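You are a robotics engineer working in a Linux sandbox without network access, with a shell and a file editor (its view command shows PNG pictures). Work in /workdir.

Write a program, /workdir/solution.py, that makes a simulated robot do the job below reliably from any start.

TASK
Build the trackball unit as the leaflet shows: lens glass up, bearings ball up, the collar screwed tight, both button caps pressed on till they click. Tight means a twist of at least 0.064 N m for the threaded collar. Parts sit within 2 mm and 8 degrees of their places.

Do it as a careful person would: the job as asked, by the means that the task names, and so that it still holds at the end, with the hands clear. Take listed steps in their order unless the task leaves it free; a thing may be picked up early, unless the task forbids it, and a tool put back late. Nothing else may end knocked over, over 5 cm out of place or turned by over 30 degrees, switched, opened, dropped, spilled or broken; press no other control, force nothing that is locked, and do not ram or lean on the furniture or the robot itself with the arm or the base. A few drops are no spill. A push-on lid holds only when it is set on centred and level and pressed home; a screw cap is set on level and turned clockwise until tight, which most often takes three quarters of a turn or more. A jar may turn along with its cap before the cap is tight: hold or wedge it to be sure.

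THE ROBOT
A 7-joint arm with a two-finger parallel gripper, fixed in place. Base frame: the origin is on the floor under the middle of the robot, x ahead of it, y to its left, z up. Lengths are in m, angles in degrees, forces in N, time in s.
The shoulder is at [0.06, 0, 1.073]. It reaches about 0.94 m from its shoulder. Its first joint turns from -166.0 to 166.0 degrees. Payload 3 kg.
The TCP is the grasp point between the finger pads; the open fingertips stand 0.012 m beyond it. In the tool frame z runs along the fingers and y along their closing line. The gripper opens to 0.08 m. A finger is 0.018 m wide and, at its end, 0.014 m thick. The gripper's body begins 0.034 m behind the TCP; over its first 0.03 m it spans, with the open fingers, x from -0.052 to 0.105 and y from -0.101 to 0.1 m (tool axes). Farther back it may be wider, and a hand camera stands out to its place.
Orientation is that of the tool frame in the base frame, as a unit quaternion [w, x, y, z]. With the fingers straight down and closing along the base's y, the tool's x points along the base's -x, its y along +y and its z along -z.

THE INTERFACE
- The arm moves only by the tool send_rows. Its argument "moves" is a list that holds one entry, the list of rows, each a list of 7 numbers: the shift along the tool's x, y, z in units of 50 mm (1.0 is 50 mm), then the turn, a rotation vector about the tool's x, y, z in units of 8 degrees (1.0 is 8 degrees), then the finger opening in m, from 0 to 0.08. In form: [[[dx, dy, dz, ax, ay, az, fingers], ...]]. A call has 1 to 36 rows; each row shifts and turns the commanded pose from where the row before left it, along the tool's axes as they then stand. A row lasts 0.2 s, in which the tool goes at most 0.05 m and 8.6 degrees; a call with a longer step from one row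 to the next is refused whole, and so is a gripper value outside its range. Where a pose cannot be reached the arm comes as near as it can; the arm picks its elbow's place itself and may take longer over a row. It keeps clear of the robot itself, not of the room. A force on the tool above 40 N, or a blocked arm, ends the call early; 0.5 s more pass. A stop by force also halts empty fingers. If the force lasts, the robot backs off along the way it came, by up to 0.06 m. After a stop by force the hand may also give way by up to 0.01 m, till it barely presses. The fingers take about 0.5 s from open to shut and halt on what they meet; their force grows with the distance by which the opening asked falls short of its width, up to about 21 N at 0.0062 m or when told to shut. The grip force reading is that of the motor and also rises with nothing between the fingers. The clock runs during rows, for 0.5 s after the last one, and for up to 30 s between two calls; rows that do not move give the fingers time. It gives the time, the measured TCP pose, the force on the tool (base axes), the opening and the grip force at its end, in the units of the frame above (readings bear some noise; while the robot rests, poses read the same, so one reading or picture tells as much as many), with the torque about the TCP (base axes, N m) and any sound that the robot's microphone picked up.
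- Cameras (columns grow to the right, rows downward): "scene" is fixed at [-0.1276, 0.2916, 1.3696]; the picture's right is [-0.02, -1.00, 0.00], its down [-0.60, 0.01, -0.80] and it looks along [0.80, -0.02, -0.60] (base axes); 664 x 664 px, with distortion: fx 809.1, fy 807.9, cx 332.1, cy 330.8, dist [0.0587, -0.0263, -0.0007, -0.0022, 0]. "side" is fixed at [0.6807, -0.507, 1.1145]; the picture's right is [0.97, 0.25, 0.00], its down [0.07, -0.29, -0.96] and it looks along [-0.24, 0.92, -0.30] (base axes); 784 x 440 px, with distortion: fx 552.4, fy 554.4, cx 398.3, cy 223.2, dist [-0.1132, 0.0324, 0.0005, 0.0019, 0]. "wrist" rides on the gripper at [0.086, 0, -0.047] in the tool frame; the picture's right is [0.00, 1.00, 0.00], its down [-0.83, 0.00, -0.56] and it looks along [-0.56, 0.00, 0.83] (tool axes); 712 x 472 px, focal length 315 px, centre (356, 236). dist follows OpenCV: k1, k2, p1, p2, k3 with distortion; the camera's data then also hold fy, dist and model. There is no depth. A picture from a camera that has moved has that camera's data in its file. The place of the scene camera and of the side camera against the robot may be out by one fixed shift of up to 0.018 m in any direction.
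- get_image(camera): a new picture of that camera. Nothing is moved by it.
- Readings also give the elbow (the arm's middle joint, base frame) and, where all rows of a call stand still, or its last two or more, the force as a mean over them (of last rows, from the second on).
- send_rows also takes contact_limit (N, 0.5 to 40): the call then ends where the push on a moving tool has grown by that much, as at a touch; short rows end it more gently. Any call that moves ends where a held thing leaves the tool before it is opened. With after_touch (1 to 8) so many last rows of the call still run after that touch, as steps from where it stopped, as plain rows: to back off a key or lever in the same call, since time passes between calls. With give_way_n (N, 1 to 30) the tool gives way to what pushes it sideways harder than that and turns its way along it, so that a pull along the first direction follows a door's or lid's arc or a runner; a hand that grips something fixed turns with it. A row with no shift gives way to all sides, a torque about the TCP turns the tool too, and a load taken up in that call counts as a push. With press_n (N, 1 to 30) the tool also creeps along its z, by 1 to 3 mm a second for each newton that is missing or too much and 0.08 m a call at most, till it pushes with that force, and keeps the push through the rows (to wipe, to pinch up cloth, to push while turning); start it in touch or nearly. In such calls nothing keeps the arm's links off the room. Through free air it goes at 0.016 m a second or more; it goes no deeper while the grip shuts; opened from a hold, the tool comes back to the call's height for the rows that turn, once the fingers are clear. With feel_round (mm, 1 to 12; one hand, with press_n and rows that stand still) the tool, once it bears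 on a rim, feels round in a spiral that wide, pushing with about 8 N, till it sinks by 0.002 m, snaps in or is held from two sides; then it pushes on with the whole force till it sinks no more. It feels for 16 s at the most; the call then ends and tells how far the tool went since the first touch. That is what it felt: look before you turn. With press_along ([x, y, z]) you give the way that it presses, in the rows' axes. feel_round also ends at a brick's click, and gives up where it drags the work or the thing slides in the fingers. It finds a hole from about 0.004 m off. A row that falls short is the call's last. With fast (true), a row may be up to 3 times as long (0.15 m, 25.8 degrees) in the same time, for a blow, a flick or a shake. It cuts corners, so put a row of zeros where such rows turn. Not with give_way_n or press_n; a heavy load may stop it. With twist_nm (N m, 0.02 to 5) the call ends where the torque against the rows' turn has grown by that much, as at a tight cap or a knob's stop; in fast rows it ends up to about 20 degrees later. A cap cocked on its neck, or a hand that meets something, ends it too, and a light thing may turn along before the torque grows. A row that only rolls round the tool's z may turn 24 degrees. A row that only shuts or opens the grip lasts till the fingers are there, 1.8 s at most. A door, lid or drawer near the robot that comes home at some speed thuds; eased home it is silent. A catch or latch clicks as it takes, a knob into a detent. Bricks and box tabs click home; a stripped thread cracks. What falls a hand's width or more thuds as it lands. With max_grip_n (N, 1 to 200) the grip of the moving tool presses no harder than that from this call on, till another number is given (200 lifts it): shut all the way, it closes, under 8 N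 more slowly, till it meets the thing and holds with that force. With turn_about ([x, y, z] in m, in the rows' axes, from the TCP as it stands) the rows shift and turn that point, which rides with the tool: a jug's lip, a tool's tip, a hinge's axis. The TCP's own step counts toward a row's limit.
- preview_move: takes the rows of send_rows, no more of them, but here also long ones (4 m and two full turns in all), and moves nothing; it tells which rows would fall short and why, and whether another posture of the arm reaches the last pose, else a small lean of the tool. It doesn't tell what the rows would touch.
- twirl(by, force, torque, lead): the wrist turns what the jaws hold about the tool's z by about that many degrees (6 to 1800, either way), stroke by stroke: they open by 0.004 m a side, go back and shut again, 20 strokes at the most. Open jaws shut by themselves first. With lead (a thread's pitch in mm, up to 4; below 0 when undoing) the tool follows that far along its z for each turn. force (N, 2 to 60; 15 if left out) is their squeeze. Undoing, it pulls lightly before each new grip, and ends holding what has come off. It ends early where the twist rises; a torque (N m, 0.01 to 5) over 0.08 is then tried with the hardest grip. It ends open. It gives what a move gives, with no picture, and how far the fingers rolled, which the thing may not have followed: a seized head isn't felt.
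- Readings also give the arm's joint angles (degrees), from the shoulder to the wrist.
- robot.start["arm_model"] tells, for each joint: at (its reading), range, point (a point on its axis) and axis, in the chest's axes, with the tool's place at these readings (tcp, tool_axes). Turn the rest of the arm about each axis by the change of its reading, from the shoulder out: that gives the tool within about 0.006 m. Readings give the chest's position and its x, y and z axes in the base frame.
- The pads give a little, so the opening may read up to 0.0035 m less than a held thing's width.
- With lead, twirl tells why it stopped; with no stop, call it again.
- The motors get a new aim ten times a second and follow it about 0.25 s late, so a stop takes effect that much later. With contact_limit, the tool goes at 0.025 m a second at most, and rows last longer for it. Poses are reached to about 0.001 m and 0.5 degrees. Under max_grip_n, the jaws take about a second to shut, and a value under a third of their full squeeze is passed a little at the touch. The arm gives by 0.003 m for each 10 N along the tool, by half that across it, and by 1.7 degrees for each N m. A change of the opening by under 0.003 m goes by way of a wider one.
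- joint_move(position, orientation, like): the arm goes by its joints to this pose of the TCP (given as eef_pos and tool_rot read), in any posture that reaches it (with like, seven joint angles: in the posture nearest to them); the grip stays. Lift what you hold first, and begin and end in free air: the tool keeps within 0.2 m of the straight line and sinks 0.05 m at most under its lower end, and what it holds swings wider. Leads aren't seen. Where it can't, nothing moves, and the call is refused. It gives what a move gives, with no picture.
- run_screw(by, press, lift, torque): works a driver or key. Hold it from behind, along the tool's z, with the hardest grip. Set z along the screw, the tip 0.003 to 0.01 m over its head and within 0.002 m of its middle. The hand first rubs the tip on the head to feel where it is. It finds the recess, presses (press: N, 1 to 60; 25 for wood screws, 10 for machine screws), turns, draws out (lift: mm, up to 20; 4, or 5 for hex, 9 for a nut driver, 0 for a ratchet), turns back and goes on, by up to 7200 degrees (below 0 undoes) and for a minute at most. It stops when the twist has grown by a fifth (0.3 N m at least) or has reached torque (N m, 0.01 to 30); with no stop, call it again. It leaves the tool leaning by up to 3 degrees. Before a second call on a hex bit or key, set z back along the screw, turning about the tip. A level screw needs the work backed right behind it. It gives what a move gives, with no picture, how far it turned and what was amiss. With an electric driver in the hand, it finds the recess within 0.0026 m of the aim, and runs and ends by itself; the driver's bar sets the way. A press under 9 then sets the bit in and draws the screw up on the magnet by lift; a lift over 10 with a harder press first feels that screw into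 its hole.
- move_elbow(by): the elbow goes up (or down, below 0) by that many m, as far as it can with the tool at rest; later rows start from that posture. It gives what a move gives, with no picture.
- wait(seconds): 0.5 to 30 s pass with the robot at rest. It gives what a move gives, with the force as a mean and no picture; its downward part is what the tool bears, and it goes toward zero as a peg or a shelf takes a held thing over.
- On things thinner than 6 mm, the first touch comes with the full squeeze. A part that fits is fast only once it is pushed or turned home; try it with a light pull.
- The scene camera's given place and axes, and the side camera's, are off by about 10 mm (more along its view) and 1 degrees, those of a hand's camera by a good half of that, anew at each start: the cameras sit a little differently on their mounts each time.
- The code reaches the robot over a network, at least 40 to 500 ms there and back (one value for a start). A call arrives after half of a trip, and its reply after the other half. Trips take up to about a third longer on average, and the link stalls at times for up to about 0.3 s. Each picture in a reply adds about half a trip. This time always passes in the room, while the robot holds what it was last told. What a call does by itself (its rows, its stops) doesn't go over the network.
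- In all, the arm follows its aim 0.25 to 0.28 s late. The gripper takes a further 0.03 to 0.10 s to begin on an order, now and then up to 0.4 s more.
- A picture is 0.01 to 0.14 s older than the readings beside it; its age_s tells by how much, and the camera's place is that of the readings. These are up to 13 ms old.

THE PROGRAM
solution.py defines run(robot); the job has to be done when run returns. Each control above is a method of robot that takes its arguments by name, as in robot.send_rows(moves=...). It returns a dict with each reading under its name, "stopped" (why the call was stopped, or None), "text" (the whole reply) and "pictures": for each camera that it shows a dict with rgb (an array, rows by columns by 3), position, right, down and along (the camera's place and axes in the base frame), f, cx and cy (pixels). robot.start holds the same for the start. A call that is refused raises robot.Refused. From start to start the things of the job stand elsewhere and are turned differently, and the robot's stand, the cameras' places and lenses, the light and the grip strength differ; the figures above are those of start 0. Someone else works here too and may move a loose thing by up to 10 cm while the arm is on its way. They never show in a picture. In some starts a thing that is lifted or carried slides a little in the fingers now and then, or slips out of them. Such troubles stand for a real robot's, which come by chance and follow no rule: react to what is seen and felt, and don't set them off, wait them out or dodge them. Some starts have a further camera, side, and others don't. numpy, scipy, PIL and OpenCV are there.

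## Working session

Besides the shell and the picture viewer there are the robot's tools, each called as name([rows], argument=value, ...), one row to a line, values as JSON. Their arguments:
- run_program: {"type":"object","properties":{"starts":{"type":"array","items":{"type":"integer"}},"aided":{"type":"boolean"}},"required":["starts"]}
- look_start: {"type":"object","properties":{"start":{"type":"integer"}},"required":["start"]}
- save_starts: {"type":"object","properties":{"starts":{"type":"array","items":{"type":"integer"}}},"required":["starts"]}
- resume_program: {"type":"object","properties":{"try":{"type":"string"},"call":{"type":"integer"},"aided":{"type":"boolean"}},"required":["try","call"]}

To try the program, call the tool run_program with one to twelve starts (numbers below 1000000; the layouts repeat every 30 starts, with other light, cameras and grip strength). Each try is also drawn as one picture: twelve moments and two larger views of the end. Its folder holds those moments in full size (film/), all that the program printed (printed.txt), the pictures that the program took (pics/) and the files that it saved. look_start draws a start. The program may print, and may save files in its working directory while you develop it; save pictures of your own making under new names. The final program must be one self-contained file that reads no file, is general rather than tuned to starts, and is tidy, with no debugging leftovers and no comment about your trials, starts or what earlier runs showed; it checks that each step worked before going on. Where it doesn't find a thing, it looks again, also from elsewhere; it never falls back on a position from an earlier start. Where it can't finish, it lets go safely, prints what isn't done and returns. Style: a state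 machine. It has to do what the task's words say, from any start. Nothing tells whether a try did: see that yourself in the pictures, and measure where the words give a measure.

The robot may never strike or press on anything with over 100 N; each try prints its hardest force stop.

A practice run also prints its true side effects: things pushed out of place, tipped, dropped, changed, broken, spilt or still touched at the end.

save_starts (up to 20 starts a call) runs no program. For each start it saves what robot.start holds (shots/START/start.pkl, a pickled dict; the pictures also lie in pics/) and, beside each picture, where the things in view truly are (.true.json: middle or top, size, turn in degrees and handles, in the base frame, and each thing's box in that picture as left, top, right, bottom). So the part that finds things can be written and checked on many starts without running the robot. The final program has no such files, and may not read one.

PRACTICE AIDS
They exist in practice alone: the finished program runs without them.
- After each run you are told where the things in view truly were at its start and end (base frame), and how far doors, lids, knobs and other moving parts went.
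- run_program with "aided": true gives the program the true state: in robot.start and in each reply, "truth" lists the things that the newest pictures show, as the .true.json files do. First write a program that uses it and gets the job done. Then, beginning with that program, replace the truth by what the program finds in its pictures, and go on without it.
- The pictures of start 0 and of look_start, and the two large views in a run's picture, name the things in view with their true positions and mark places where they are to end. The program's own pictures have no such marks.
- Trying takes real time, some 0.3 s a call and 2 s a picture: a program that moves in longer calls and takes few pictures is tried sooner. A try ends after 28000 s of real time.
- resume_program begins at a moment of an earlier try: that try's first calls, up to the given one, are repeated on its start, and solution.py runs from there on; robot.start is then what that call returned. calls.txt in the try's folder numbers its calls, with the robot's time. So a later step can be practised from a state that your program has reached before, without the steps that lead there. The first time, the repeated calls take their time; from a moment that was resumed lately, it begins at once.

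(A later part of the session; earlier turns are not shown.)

View /workdir/tmp/m0.png

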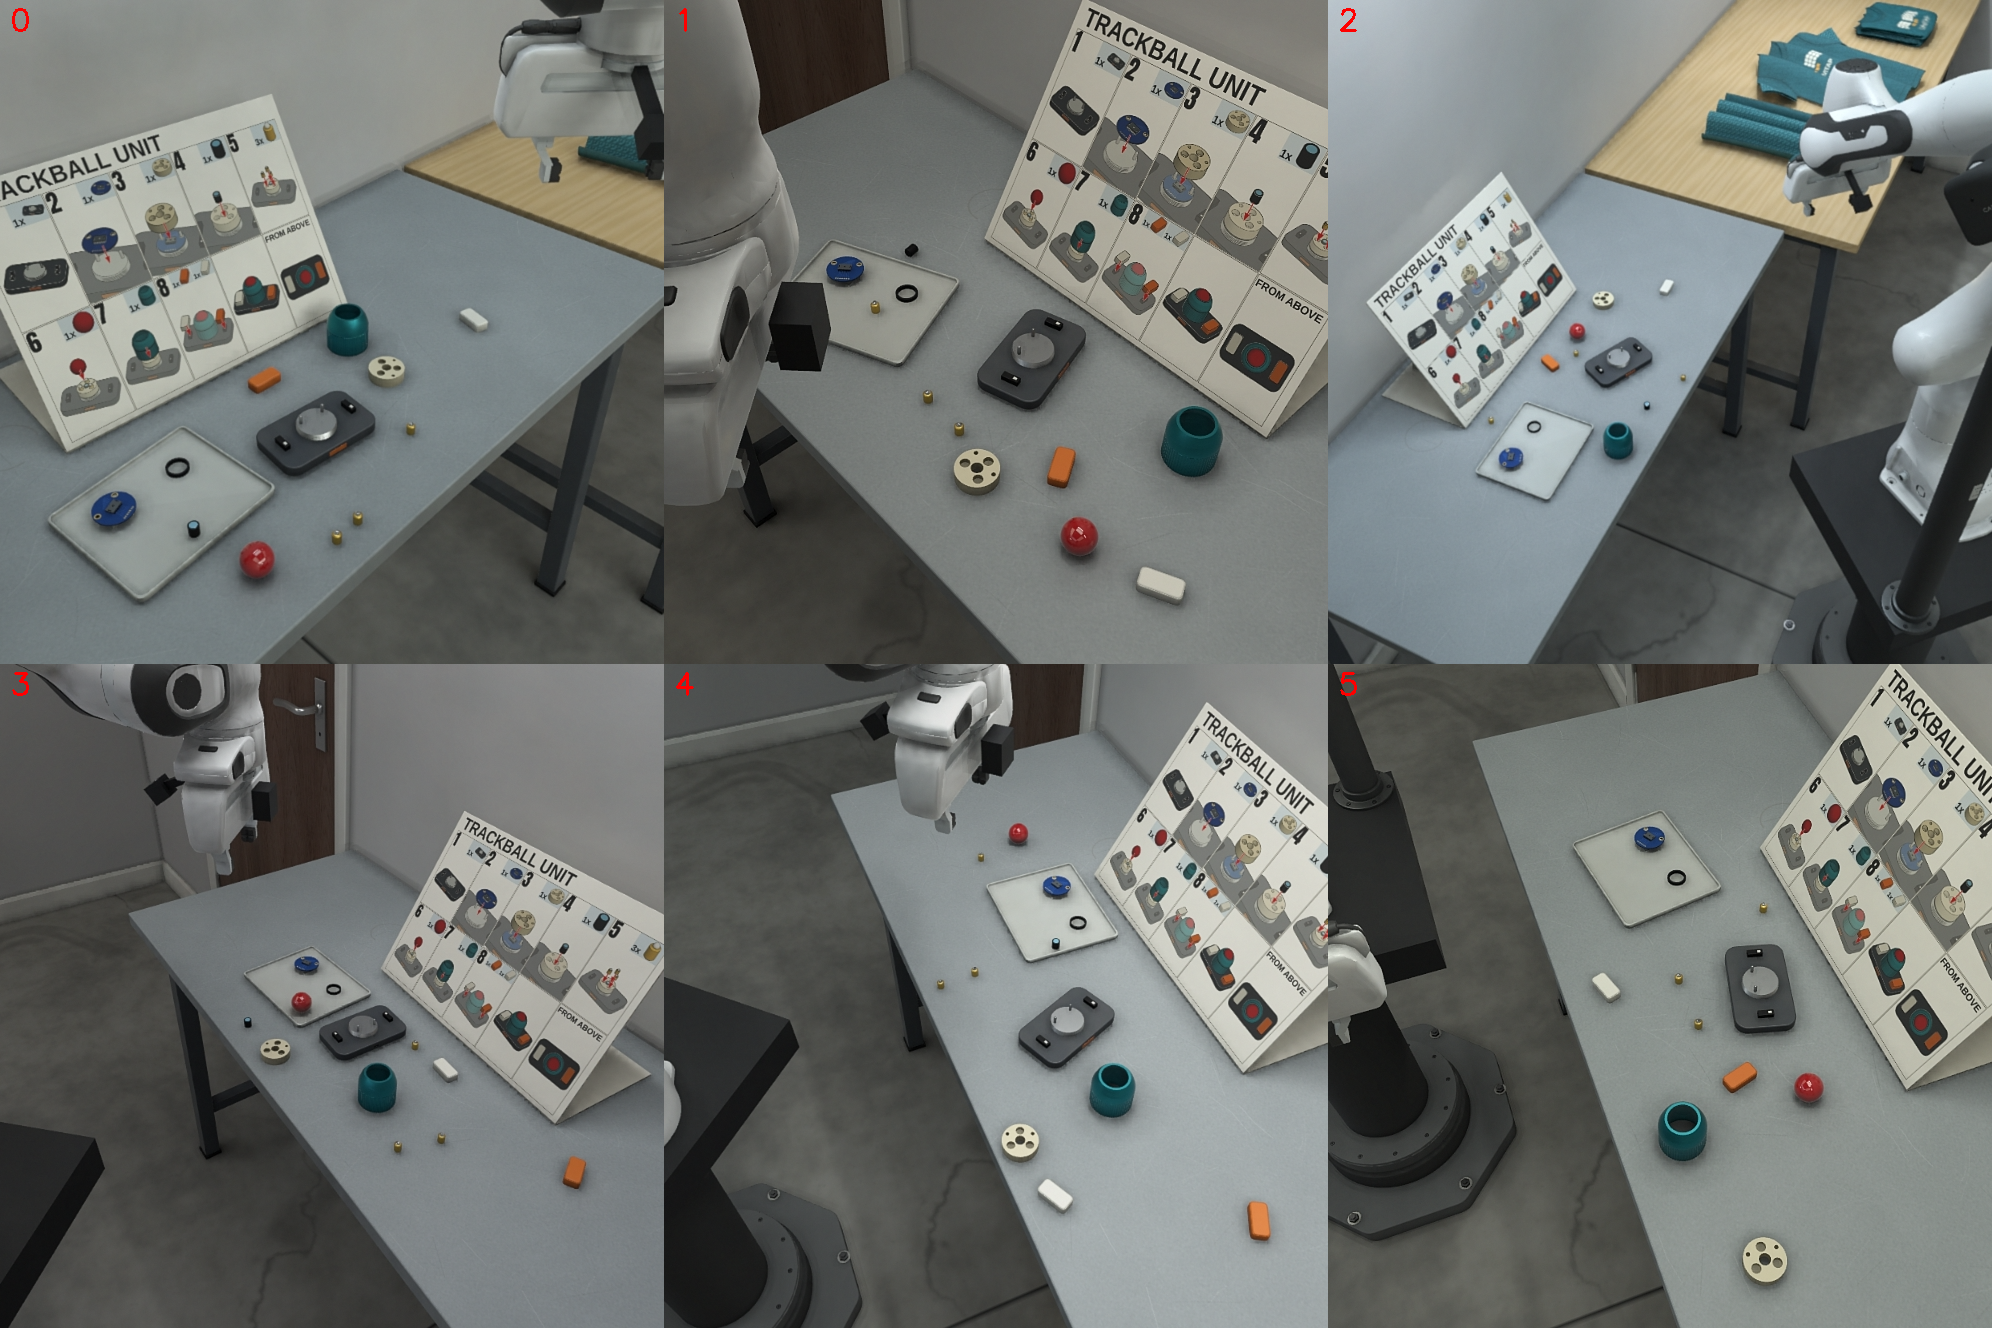

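View /workdir/tmp/m1.png

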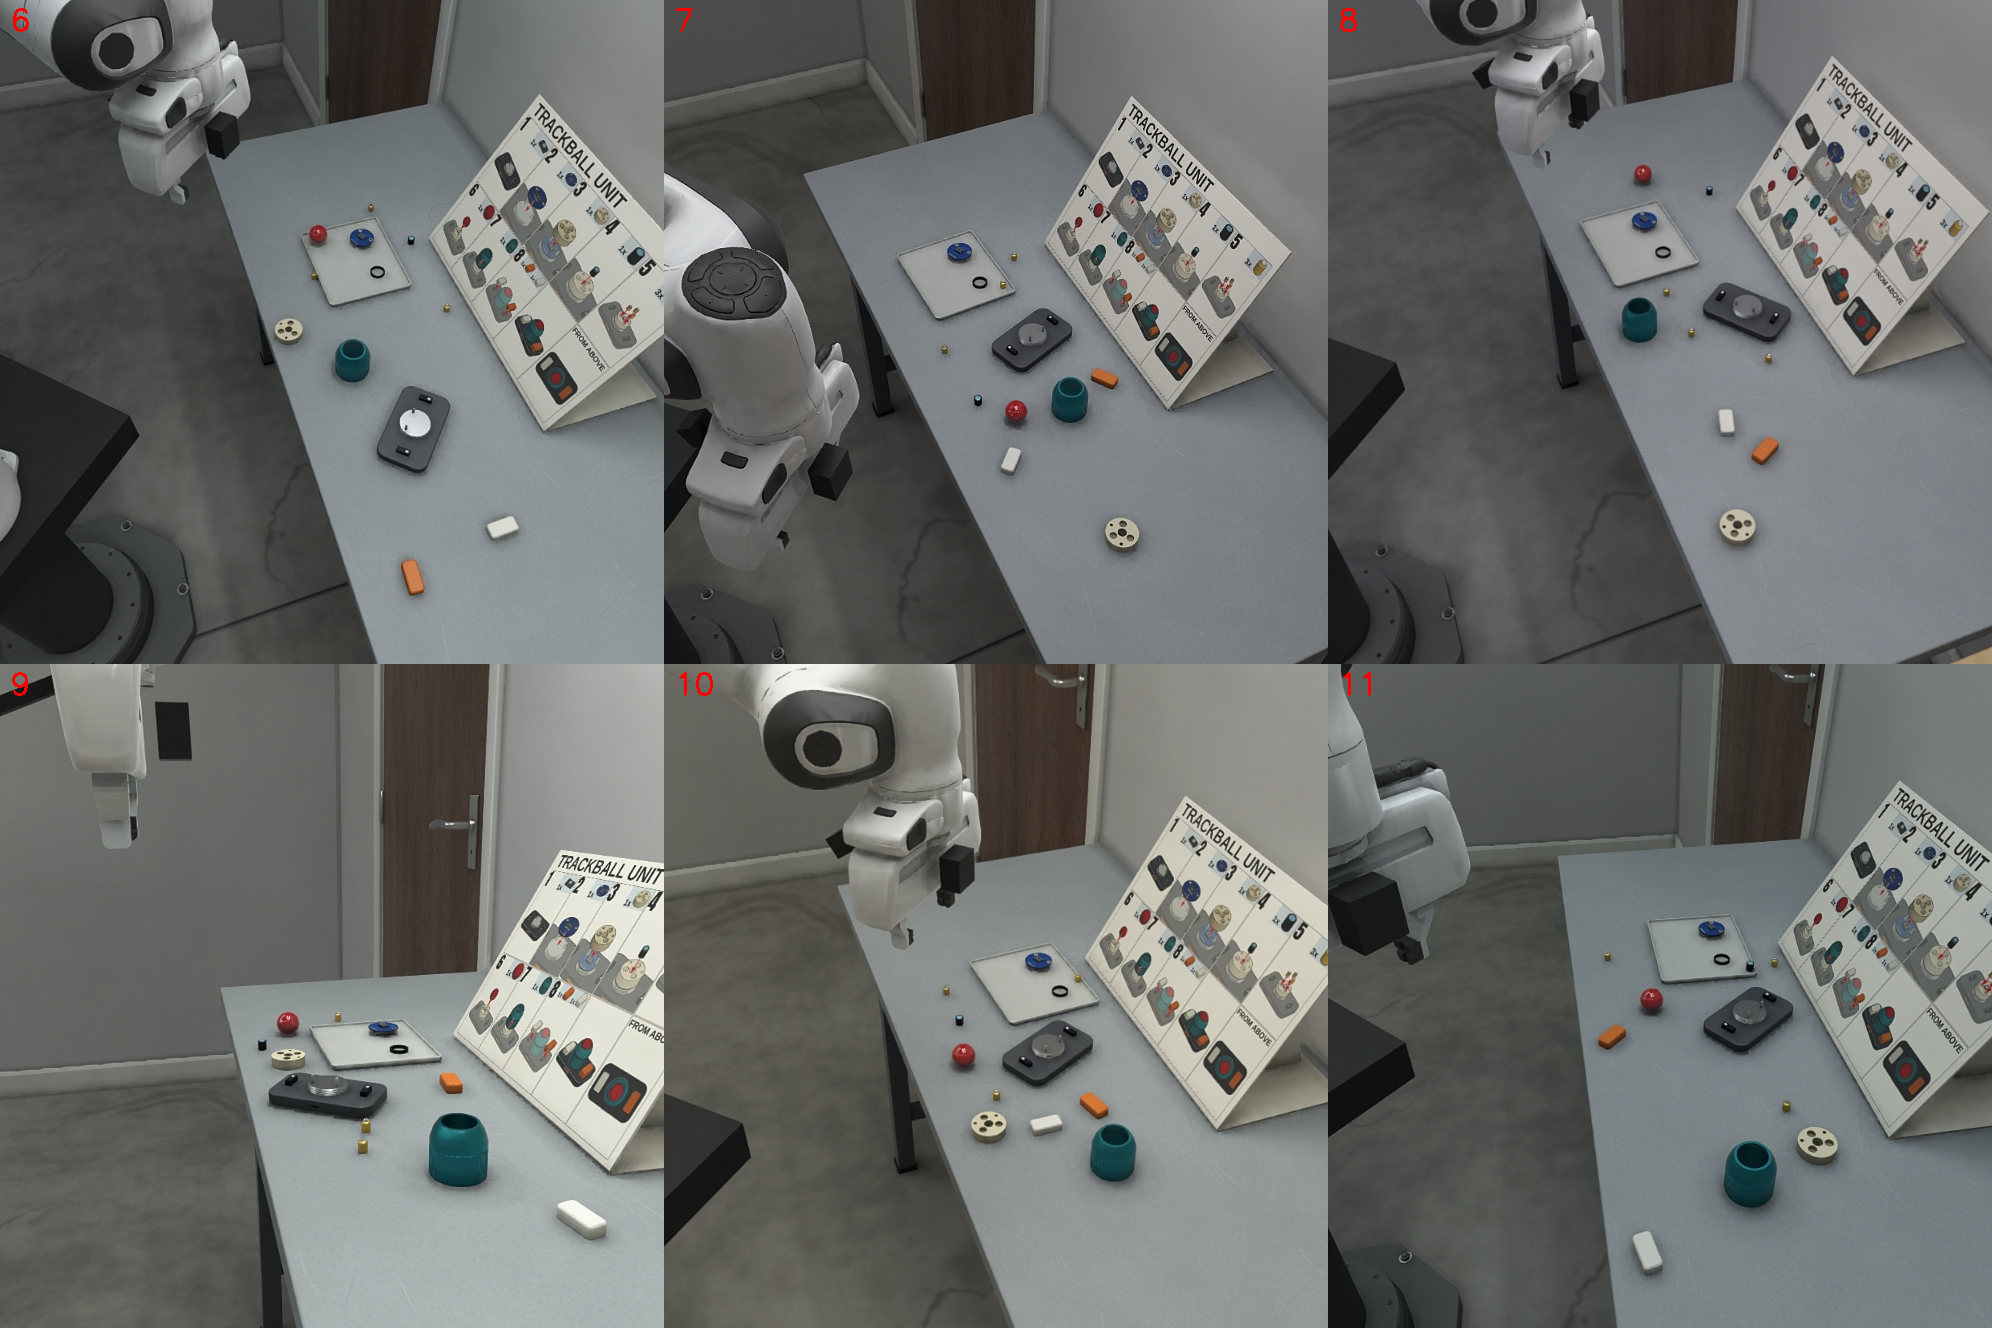

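```bash
cd /workdir; python3 - <<'E'
import json,pickle
for s in range(30):
    T={}
    for c in ['scene','wrist','side']:
        for t in json.load(open(f'shots/{s}/pics/000_{c}.true.json'))['things']:
            T[(t['name'],tuple(t['centre']))]=t
    print(s,len(T),' | '.join(f"{t['name'].split()[-1][:4] if 'bear' not in t['name'] else t['name'][:4]} {t['centre'][0]:.2f},{t['centre'][1]:.2f},{t['centre'][2]:.3f}"+(f" T{t['tilt']}" if t['tilt'] else '')+(f" Y{t['yaw']}" if 'foot' in t['name'] else '') for t in T.values()))
    sz={(t['name'],tuple(t['size'])) for t in T.values()}
    if s==0: s0=sz
    if sz-s0: print('   ',sz-s0)
E
```

```text
0 11 foot 0.55,0.31,0.757 Y-52.0 | boar 0.43,0.52,0.755 | bear 0.65,0.22,0.747 | barr 0.41,0.43,0.751 | ball 0.40,0.29,0.748 | ball 0.55,0.20,0.748 | ball 0.42,0.27,0.748 | ball 0.36,0.37,0.757 | coll 0.72,0.27,0.766 | cap 0.76,0.10,0.746 | cap 0.64,0.37,0.746
1 11 foot 0.63,0.56,0.757 Y61.0 | boar 0.40,0.69,0.755 | bear 0.57,0.41,0.747 | barr 0.48,0.73,0.746 T90 | ball 0.52,0.50,0.748 | ball 0.55,0.46,0.748 | ball 0.45,0.63,0.752 | ball 0.67,0.34,0.757 | coll 0.78,0.44,0.766 | cap 0.74,0.30,0.746 | cap 0.66,0.42,0.746
2 11 foot 0.48,0.45,0.757 Y-70.0 | boar 0.32,0.70,0.755 | bear 0.66,0.42,0.747 | barr 0.36,0.43,0.747 | ball 0.42,0.71,0.748 | ball 0.54,0.52,0.748 | ball 0.40,0.34,0.748 | ball 0.58,0.50,0.757 | coll 0.29,0.51,0.766 | cap 0.66,0.28,0.746 | cap 0.53,0.57,0.746
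3 12 foot 0.47,0.49,0.757 Y-137.0 | boar 0.34,0.65,0.755 | bear 0.35,0.42,0.747 | barr 0.29,0.48,0.747 | ball 0.56,0.28,0.748 | ball 0.61,0.31,0.748 | ball 0.56,0.48,0.748 | ball 0.36,0.53,0.761 | coll 0.52,0.36,0.766 | cap 0.61,0.44,0.746 | cap 0.78,0.29,0.746 | tray 0.35,0.60,0.746
    {('small parts tray', (0.18, 0.15, 0.013))}
4 13 foot 0.52,0.34,0.757 Y67.0 | boar 0.41,0.60,0.755 | bear 0.53,0.15,0.747 | barr 0.46,0.48,0.751 | ball 0.33,0.35,0.748 | ball 0.27,0.63,0.748 | ball 0.36,0.39,0.748 | ball 0.31,0.69,0.757 | coll 0.61,0.26,0.766 | cap 0.59,0.11,0.746 | cap 0.81,0.17,0.746 | tray 0.42,0.55,0.746 | leaf 0.67,0.57,0.873
    {('small parts tray', (0.18, 0.15, 0.013)), ('leaflet', (0.42, 0.193, 0.265))}
5 10 foot 0.39,0.59,0.757 Y165.0 | boar 0.09,0.54,0.755 | bear 0.70,0.45,0.747 | ball 0.34,0.50,0.748 | ball 0.41,0.49,0.748 | ball 0.27,0.65,0.748 | ball 0.54,0.58,0.757 | coll 0.55,0.42,0.766 | cap 0.32,0.40,0.746 | cap 0.50,0.51,0.746
6 12 foot 0.55,0.38,0.757 Y92.0 | boar 0.32,0.70,0.755 | bear 0.30,0.46,0.747 | barr 0.40,0.74,0.747 | ball 0.28,0.58,0.748 | ball 0.51,0.62,0.748 | ball 0.30,0.79,0.748 | ball 0.25,0.66,0.761 | coll 0.42,0.44,0.766 | cap 0.71,0.30,0.746 | cap 0.63,0.19,0.746 | tray 0.33,0.65,0.746
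    {('small parts tray', (0.18, 0.15, 0.013))}
7 11 foot 0.55,0.53,0.757 Y-115.0 | boar 0.36,0.68,0.755 | bear 0.78,0.23,0.747 | barr 0.52,0.38,0.747 | ball 0.46,0.63,0.752 | ball 0.43,0.46,0.748 | ball 0.46,0.71,0.748 | ball 0.58,0.37,0.757 | coll 0.65,0.42,0.766 | cap 0.60,0.29,0.746 | cap 0.68,0.49,0.746
8 12 foot 0.60,0.52,0.757 Y172.0 | boar 0.36,0.65,0.755 | bear 0.73,0.16,0.747 | barr 0.43,0.78,0.747 | ball 0.54,0.45,0.748 | ball 0.67,0.45,0.748 | ball 0.47,0.51,0.748 | ball 0.31,0.77,0.757 | coll 0.46,0.42,0.766 | cap 0.65,0.31,0.746 | cap 0.72,0.28,0.746 | tray 0.38,0.61,0.746
    {('small parts tray', (0.18, 0.15, 0.013))}
9 11 foot 0.64,0.05,0.757 Y146.0 | boar 0.77,0.27,0.755 | bear 0.61,0.18,0.747 | barr 0.59,0.25,0.747 | ball 0.72,0.36,0.748 | ball 0.65,-0.09,0.748 | ball 0.66,-0.04,0.748 | ball 0.63,0.31,0.757 | coll 0.73,-0.15,0.766 | cap 0.79,-0.25,0.746 | cap 0.79,0.06,0.746
10 11 foot 0.47,0.51,0.757 Y-108.0 | boar 0.36,0.71,0.755 | bear 0.46,0.34,0.747 | barr 0.32,0.52,0.747 | ball 0.44,0.70,0.752 | ball 0.44,0.40,0.748 | ball 0.26,0.58,0.748 | ball 0.37,0.44,0.757 | coll 0.62,0.35,0.766 | cap 0.52,0.38,0.746 | cap 0.56,0.44,0.746
11 11 foot 0.52,0.52,0.757 Y-98.0 | boar 0.35,0.69,0.755 | bear 0.69,0.37,0.747 | barr 0.46,0.63,0.751 | ball 0.48,0.67,0.748 | ball 0.64,0.40,0.748 | ball 0.26,0.53,0.748 | ball 0.39,0.47,0.757 | coll 0.66,0.28,0.766 | cap 0.61,0.15,0.746 | cap 0.38,0.38,0.746
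12 11 foot 0.64,0.49,0.757 Y108.0 | boar 0.41,0.71,0.755 | bear 0.77,0.21,0.747 | barr 0.33,0.51,0.747 | ball 0.46,0.38,0.748 | ball 0.54,0.46,0.748 | ball 0.47,0.63,0.752 | ball 0.54,0.32,0.757 | coll 0.69,0.26,0.766 | cap 0.77,0.39,0.746 | cap 0.56,0.41,0.746
13 11 foot 0.34,0.53,0.757 Y-44.0 | boar 0.44,0.66,0.755 | bear 0.53,0.40,0.747 | barr 0.57,0.54,0.747 | ball 0.49,0.73,0.748 | ball 0.33,0.65,0.748 | ball 0.55,0.49,0.748 | ball 0.63,0.41,0.757 | coll 0.74,0.16,0.766 | cap 0.60,0.55,0.746 | cap 0.73,0.41,0.746
14 11 foot 0.84,-0.18,0.757 Y167.0 | boar 0.84,0.13,0.755 | bear 0.70,-0.10,0.747 | barr 0.64,-0.11,0.747 | ball 0.67,-0.22,0.748 | ball 0.77,-0.06,0.748 | ball 0.88,-0.09,0.748 | ball 0.68,-0.01,0.757 | coll 0.72,-0.26,0.766 | cap 0.82,-0.33,0.746 | cap 0.83,-0.06,0.746
15 12 foot 0.57,0.42,0.757 Y123.0 | boar 0.46,0.66,0.755 | bear 0.60,0.22,0.747 | barr 0.53,0.29,0.747 | ball 0.64,0.28,0.748 | ball 0.69,0.43,0.748 | ball 0.54,0.53,0.745 T90 | ball 0.50,0.36,0.757 | coll 0.74,0.26,0.766 | cap 0.77,0.19,0.746 | cap 0.70,0.37,0.746 | tray 0.46,0.61,0.746
    {('small parts tray', (0.18, 0.15, 0.013))}
16 13 foot 0.57,0.52,0.757 Y-148.0 | boar 0.35,0.72,0.755 | bear 0.82,0.42,0.747 | barr 0.30,0.59,0.747 | ball 0.45,0.47,0.748 | ball 0.55,0.36,0.748 | ball 0.46,0.59,0.748 | ball 0.32,0.82,0.757 | coll 0.58,0.31,0.766 | cap 0.71,0.31,0.746 | cap 0.39,0.45,0.746 | tray 0.36,0.68,0.746 | leaf 0.65,0.72,0.873
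    {('small parts tray', (0.18, 0.15, 0.013)), ('leaflet', (0.42, 0.193, 0.265))}
17 12 foot 0.62,0.40,0.757 Y151.0 | boar 0.36,0.58,0.755 | bear 0.47,0.35,0.747 | barr 0.34,0.41,0.747 | ball 0.44,0.44,0.748 | ball 0.53,0.39,0.748 | ball 0.52,0.53,0.748 | ball 0.32,0.51,0.761 | coll 0.74,0.21,0.766 | cap 0.80,0.30,0.746 | cap 0.75,0.36,0.746 | tray 0.37,0.53,0.746
    {('small parts tray', (0.18, 0.15, 0.013))}
18 11 foot 0.60,0.47,0.757 Y-110.0 | boar 0.39,0.70,0.755 | bear 0.84,0.37,0.747 | barr 0.59,0.59,0.747 | ball 0.32,0.51,0.748 | ball 0.37,0.80,0.748 | ball 0.43,0.46,0.748 | ball 0.28,0.74,0.757 | coll 0.63,0.31,0.766 | cap 0.51,0.38,0.746 | cap 0.69,0.27,0.746
19 12 foot 0.60,0.37,0.757 Y122.0 | boar 0.29,0.62,0.755 | bear 0.55,0.22,0.747 | barr 0.44,0.50,0.747 | ball 0.39,0.40,0.748 | ball 0.21,0.65,0.748 | ball 0.31,0.38,0.748 | ball 0.51,0.49,0.757 | coll 0.68,0.21,0.766 | cap 0.49,0.36,0.746 | cap 0.44,0.43,0.746 | tray 0.31,0.58,0.746
    {('small parts tray', (0.18, 0.15, 0.013))}
20 11 foot 0.66,0.33,0.757 Y130.0 | boar 0.40,0.53,0.755 | bear 0.81,0.24,0.747 | barr 0.49,0.36,0.747 | ball 0.60,0.29,0.748 | ball 0.63,0.24,0.748 | ball 0.57,0.18,0.748 | ball 0.51,0.32,0.757 | coll 0.69,0.19,0.766 | cap 0.73,0.39,0.746 | cap 0.80,0.10,0.746
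21 11 foot 0.54,0.49,0.757 Y46.0 | boar 0.41,0.63,0.755 | bear 0.54,0.26,0.747 | barr 0.49,0.41,0.747 | ball 0.32,0.48,0.748 | ball 0.27,0.69,0.748 | ball 0.31,0.52,0.748 | ball 0.38,0.42,0.757 | coll 0.45,0.37,0.766 | cap 0.76,0.17,0.746 | cap 0.64,0.39,0.746
22 11 foot 0.43,0.41,0.757 Y149.0 | boar 0.31,0.62,0.755 | bear 0.48,0.26,0.747 | barr 0.20,0.65,0.747 | ball 0.35,0.71,0.748 | ball 0.28,0.45,0.748 | ball 0.23,0.63,0.745 T90 | ball 0.40,0.58,0.761 T1 | coll 0.64,0.09,0.766 | cap 0.73,0.22,0.746 | cap 0.55,0.29,0.746
23 13 foot 0.44,0.43,0.757 Y-75.0 | boar 0.35,0.66,0.755 | bear 0.55,0.38,0.747 | barr 0.31,0.48,0.747 | ball 0.57,0.52,0.748 | ball 0.22,0.59,0.748 | ball 0.47,0.32,0.748 | ball 0.65,0.40,0.757 | coll 0.60,0.30,0.766 | cap 0.53,0.49,0.746 | cap 0.59,0.21,0.746 | tray 0.36,0.61,0.746 | leaf 0.68,0.61,0.873
    {('small parts tray', (0.18, 0.15, 0.013)), ('leaflet', (0.42, 0.193, 0.265))}
24 11 foot 0.66,0.43,0.757 Y111.0 | boar 0.44,0.70,0.755 | bear 0.81,0.37,0.747 | barr 0.39,0.45,0.747 | ball 0.27,0.69,0.748 | ball 0.47,0.65,0.752 | ball 0.40,0.51,0.748 | ball 0.42,0.42,0.757 | coll 0.53,0.52,0.766 | cap 0.69,0.19,0.746 | cap 0.66,0.26,0.746
25 12 foot 0.56,0.38,0.757 Y-50.0 | boar 0.34,0.53,0.755 | bear 0.56,0.23,0.747 | barr 0.48,0.52,0.747 | ball 0.47,0.26,0.748 | ball 0.48,0.30,0.748 | ball 0.31,0.63,0.748 | ball 0.40,0.43,0.761 T1 | coll 0.69,0.30,0.766 | cap 0.40,0.34,0.746 | cap 0.71,0.10,0.746 | tray 0.34,0.48,0.746
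    {('small parts tray', (0.18, 0.15, 0.013))}
26 12 foot 0.53,0.40,0.757 Y-126.0 | boar 0.39,0.63,0.755 | bear 0.67,0.36,0.747 | barr 0.37,0.74,0.747 | ball 0.24,0.54,0.748 | ball 0.30,0.50,0.748 | ball 0.64,0.45,0.748 | ball 0.46,0.47,0.757 | coll 0.81,0.29,0.766 | cap 0.41,0.39,0.746 | cap 0.67,0.26,0.746 | tray 0.40,0.58,0.746
    {('small parts tray', (0.18, 0.15, 0.013))}
27 11 foot 0.33,0.52,0.757 Y-50.0 | boar 0.21,0.73,0.755 | bear 0.65,0.49,0.747 | barr 0.40,0.43,0.747 | ball 0.16,0.79,0.748 | ball 0.26,0.49,0.748 | ball 0.13,0.56,0.748 | ball 0.18,0.55,0.757 | coll 0.49,0.45,0.766 | cap 0.45,0.36,0.746 | cap 0.54,0.33,0.746
28 11 foot 0.66,0.49,0.757 Y105.0 | boar 0.46,0.64,0.755 | bear 0.69,0.23,0.747 | barr 0.58,0.38,0.747 | ball 0.62,0.34,0.748 | ball 0.56,0.42,0.748 | ball 0.65,0.36,0.748 | ball 0.41,0.43,0.757 | coll 0.54,0.31,0.766 | cap 0.76,0.28,0.746 | cap 0.80,0.12,0.746
29 11 foot 0.43,0.43,0.757 Y137.0 | boar 0.37,0.70,0.755 | bear 0.63,0.27,0.747 | barr 0.51,0.56,0.747 | ball 0.50,0.50,0.748 | ball 0.48,0.54,0.748 | ball 0.40,0.65,0.752 | ball 0.43,0.77,0.757 | coll 0.60,0.39,0.766 | cap 0.68,0.34,0.746 | cap 0.76,0.26,0.746
```

```bash
cd /workdir; cat > tmp/leaf.py <<'E'
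import cv2, numpy as np, sys
ims=[]
for s in range(12,30):
    im=cv2.imread(f'shots/{s}/pics/000_scene.png')
    im=cv2.resize(im,(400,400),interpolation=cv2.INTER_AREA)
    cv2.putText(im,str(s),(10,30),0,1,(0,0,255),2)
    ims.append(im)
ims+= [np.zeros_like(ims[0])]*2
cv2.imwrite(f'tmp/mm.png',np.vstack([np.hstack(ims[5*i:5*i+5]) for i in range(4)]))
E
python3 tmp/leaf.py; python3 - <<'E'
import json
for s in (4,16,23,15):
  for c in ['scene','wrist','side']:
    for t in json.load(open(f'/workdir/shots/{s}/pics/000_{c}.true.json'))['things']:
        if t['name'] in('leaflet','small parts tray') or t['tilt']: print(s,c,t)
E
```

```text
4 scene {'name': 'small parts tray', 'centre': [0.421, 0.551, 0.746], 'size': [0.18, 0.15, 0.013], 'yaw': -47.0, 'tilt': 0, 'foot_top_z': [0.74, 0.753], 'box': [322, 199, 454, 299]}
4 scene {'name': 'leaflet', 'centre': [0.674, 0.575, 0.873], 'size': [0.42, 0.193, 0.265], 'yaw': -45.0, 'tilt': 0, 'foot_top_z': [0.74, 1.005], 'box': [430, 37, 669, 411]}
4 wrist {'name': 'small parts tray', 'centre': [0.421, 0.551, 0.746], 'size': [0.18, 0.15, 0.013], 'yaw': -47.0, 'tilt': 0, 'foot_top_z': [0.74, 0.753], 'box': [420, 43, 614, 232]}
4 wrist {'name': 'leaflet', 'centre': [0.674, 0.575, 0.873], 'size': [0.42, 0.193, 0.265], 'yaw': -45.0, 'tilt': 0, 'foot_top_z': [0.74, 1.005], 'box': [356, 180, 712, 472]}
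4 side {'name': 'small parts tray', 'centre': [0.421, 0.551, 0.746], 'size': [0.18, 0.15, 0.013], 'yaw': -47.0, 'tilt': 0, 'foot_top_z': [0.74, 0.753], 'box': [201, 264, 337, 338]}
4 side {'name': 'leaflet', 'centre': [0.674, 0.575, 0.873], 'size': [0.42, 0.193, 0.265], 'yaw': -45.0, 'tilt': 0, 'foot_top_z': [0.74, 1.005], 'box': [143, 94, 372, 293]}
16 scene {'name': 'small parts tray', 'centre': [0.361, 0.675, 0.746], 'size': [0.18, 0.15, 0.013], 'yaw': -42.0, 'tilt': 0, 'foot_top_z': [0.74, 0.753], 'box': [108, 446, 295, 595]}
16 scene {'name': 'leaflet', 'centre': [0.647, 0.724, 0.873], 'size': [0.42, 0.193, 0.265], 'yaw': -48.0, 'tilt': 0, 'foot_top_z': [0.74, 1.005], 'box': [-6, 152, 260, 506]}
16 wrist {'name': 'small parts tray', 'centre': [0.361, 0.675, 0.746], 'size': [0.18, 0.15, 0.013], 'yaw': -42.0, 'tilt': 0, 'foot_top_z': [0.74, 0.753], 'box': [565, 0, 712, 201]}
16 wrist {'name': 'leaflet', 'centre': [0.647, 0.724, 0.873], 'size': [0.42, 0.193, 0.265], 'yaw': -48.0, 'tilt': 0, 'foot_top_z': [0.74, 1.005], 'box': [437, 209, 712, 472]}
16 side {'name': 'small parts tray', 'centre': [0.361, 0.675, 0.746], 'size': [0.18, 0.15, 0.013], 'yaw': -42.0, 'tilt': 0, 'foot_top_z': [0.74, 0.753], 'box': [249, 233, 359, 285]}
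16 side {'name': 'leaflet', 'centre': [0.647, 0.724, 0.873], 'size': [0.42, 0.193, 0.265], 'yaw': -48.0, 'tilt': 0, 'foot_top_z': [0.74, 1.005], 'box': [340, 105, 550, 291]}
23 scene {'name': 'small parts tray', 'centre': [0.361, 0.615, 0.746], 'size': [0.18, 0.15, 0.013], 'yaw': -45.0, 'tilt': 0, 'foot_top_z': [0.74, 0.753], 'box': [419, 294, 614, 460]}
23 scene {'name': 'leaflet', 'centre': [0.681, 0.615, 0.873], 'size': [0.42, 0.193, 0.265], 'yaw': -47.0, 'tilt': 0, 'foot_top_z': [0.74, 1.005], 'box': [112, 506, 643, 667]}
23 wrist {'name': 'small parts tray', 'centre': [0.361, 0.615, 0.746], 'size': [0.18, 0.15, 0.013], 'yaw': -45.0, 'tilt': 0, 'foot_top_z': [0.74, 0.753], 'box': [488, 0, 712, 171]}
23 wrist {'name': 'leaflet', 'centre': [0.681, 0.615, 0.873], 'size': [0.42, 0.193, 0.265], 'yaw': -47.0, 'tilt': 0, 'foot_top_z': [0.74, 1.005], 'box': [375, 166, 712, 472]}
23 side {'name': 'small parts tray', 'centre': [0.361, 0.615, 0.746], 'size': [0.18, 0.15, 0.013], 'yaw': -45.0, 'tilt': 0, 'foot_top_z': [0.74, 0.753], 'box': [290, 230, 412, 284]}
23 side {'name': 'leaflet', 'centre': [0.681, 0.615, 0.873], 'size': [0.42, 0.193, 0.265], 'yaw': -47.0, 'tilt': 0, 'foot_top_z': [0.74, 1.005], 'box': [406, 96, 670, 313]}
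15 scene {'name': 'ball bearing unit', 'centre': [0.538, 0.526, 0.745], 'size': [0.01, 0.01, 0.016], 'yaw': -136.0, 'tilt': 90, 'foot_top_z': [0.739, 0.751], 'box': [278, 291, 291, 302]}
15 scene {'name': 'small parts tray', 'centre': [0.462, 0.612, 0.746], 'size': [0.18, 0.15, 0.013], 'yaw': -47.0, 'tilt': 0, 'foot_top_z': [0.74, 0.753], 'box': [129, 185, 311, 320]}
15 wrist {'name': 'ball bearing unit', 'centre': [0.538, 0.526, 0.745], 'size': [0.01, 0.01, 0.016], 'yaw': -136.0, 'tilt': 90, 'foot_top_z': [0.739, 0.751], 'box': [447, 242, 460, 253]}
15 wrist {'name': 'small parts tray', 'centre': [0.462, 0.612, 0.746], 'size': [0.18, 0.15, 0.013], 'yaw': -47.0, 'tilt': 0, 'foot_top_z': [0.74, 0.753], 'box': [437, 85, 645, 273]}
15 side {'name': 'ball bearing unit', 'centre': [0.538, 0.526, 0.745], 'size': [0.01, 0.01, 0.016], 'yaw': -136.0, 'tilt': 90, 'foot_top_z': [0.739, 0.751], 'box': [311, 309, 320, 319]}
15 side {'name': 'small parts tray', 'centre': [0.462, 0.612, 0.746], 'size': [0.18, 0.15, 0.013], 'yaw': -47.0, 'tilt': 0, 'foot_top_z': [0.74, 0.753], 'box': [197, 312, 356, 427]}
```

View /workdir/tmp/mm.png

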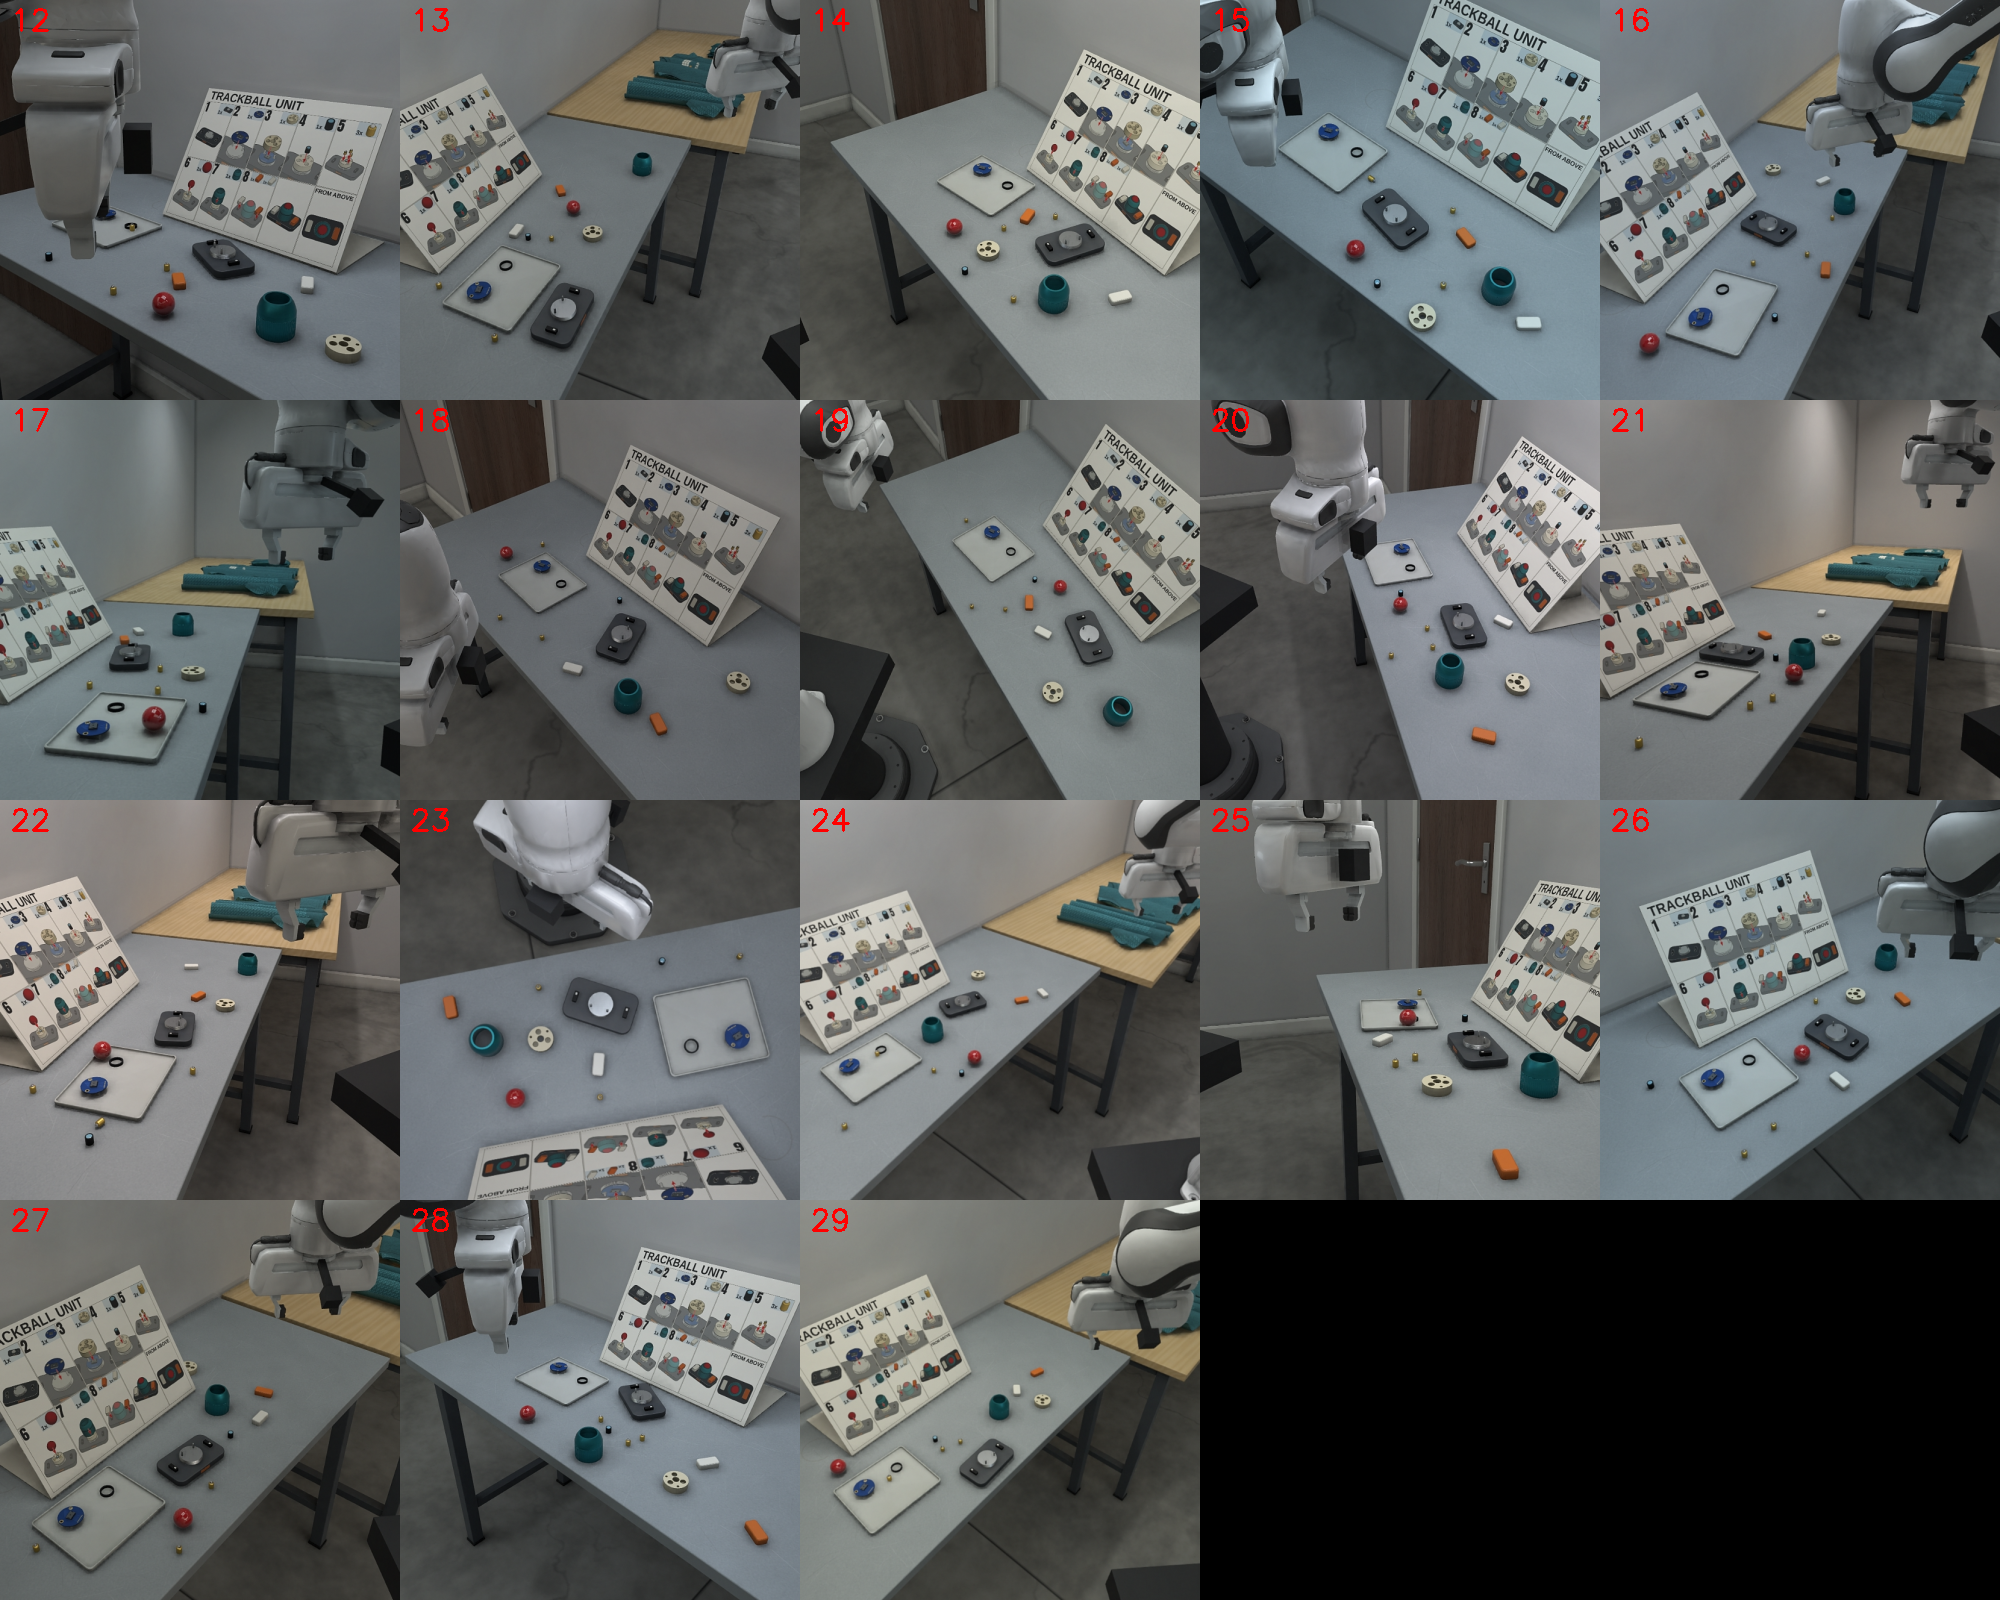

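```bash
cd /workdir; cat > tmp/base.py <<'E'
import numpy as np, cv2, pickle, json
from scipy.spatial.transform import Rotation as Rot
def quat_R(q): return Rot.from_quat([q[1],q[2],q[3],q[0]]).as_matrix()
def R_quat(R):
    q=Rot.from_matrix(R).as_quat(); return [q[3],q[0],q[1],q[2]]
def Rz(a): return Rot.from_euler('z',a,degrees=True).as_matrix()
def Ry(a): return Rot.from_euler('y',a,degrees=True).as_matrix()
def Rx(a): return Rot.from_euler('x',a,degrees=True).as_matrix()
DOWN=np.diag([-1.,1,-1])
def down(yaw,pitch=0): return Rz(yaw)@DOWN@Ry(pitch)
CAM=np.array([0.0854,0,-0.0474])
class A:
    def __init__(s,robot):
        s.r=robot; s.take(robot.start); s.g=0.08; s.log=[]
    def take(s,d):
        s.d=d; s.p=np.array(d['eef_pos']); s.R=quat_R(d['tool_rot']); return d
    def rows(s,p,R,g=None,step=0.04,turn=8,p0=None,R0=None):
        if g is not None: s.g=g
        p0=s.p if p0 is None else p0; R0=s.R if R0 is None else R0
        rv=Rot.from_matrix(R0.T@R).as_rotvec()
        n=max(1,int(np.ceil(max(np.linalg.norm(p-p0)/step,np.degrees(np.linalg.norm(rv))/turn))))
        out=[]
        for i in range(n):
            Ri=R0@Rot.from_rotvec(rv*i/n).as_matrix()
            out.append([*(Ri.T@(p-p0)/n/0.05),*(np.degrees(rv)/n/8),s.g])
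        return [[float(v) for v in r] for r in out]
    def send(s,rows,**k):
        for i in range(0,len(rows),36):
            d=s.take(s.r.send_rows(moves=[rows[i:i+36]],**k))
            if d['stopped']: print('STOP',d['stopped']); break
        return d
    def go(s,p,R=None,g=None,step=0.04,turn=8,**k):
        p=np.array(p,float); R=s.R if R is None else R
        d=s.send(s.rows(p,R,g,step,turn),**k)
        s.err=(s.p-p)*1000; s.rerr=np.degrees(Rot.from_matrix(s.R@R.T).as_rotvec())
        return d
    def pic(s,tag=None,cam='wrist'):
        d=s.r.get_image(camera=cam)
        s.log.append(dict(tag=tag,pic=d['pictures'][cam],p=s.p,R=s.R,truth=d.get('truth'),d={k:v for k,v in d.items() if k!='pictures'}))
        return d
    def save(s): pickle.dump(s.log,open('log.pkl','wb'))
E
cat > tmp/e1.py <<'E'
def run(robot):
    a=A(robot)
    T=robot.start['truth']; print(T)
    T=T['things'] if isinstance(T,dict) else T
    d=a.go([0.5,0.3,1.0],down(45)); print(d['text'],list(d.keys()),list(d['pictures'].keys()),a.err,a.rerr)
    d=a.pic('over'); print(d['text'],list(d.keys()))
    # leaflet
    for i,off in enumerate([-0.12,0,0.12]):
      for z in (0.86,0.95):
        c=np.array([0.60,0.39,z])+np.array([-.707,.707,0])*off+(z-0.86)*np.array([.4,.4,0])
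        d=a.go(c,down(45,-30)); print(a.err,a.rerr,d['joint angles']); a.pic('leaf')
    a.go([0.5,0.3,0.95],down(45))
    for t in T:
        c=np.array(t['centre']); top=t['foot_top_z'][1]
        R=down(45)
        a.go([a.p[0],a.p[1],0.86],R)
        a.go([c[0],c[1],0.86],R)
        d=a.go([c[0],c[1],top+0.025],R); print(t['name'],a.err,a.rerr,d['joint angles']); a.pic(t['name'])
    a.go([a.p[0],a.p[1],0.9],R)
    a.save()
E
cat tmp/base.py tmp/e1.py > solution.py
```

```text
(no output)
```

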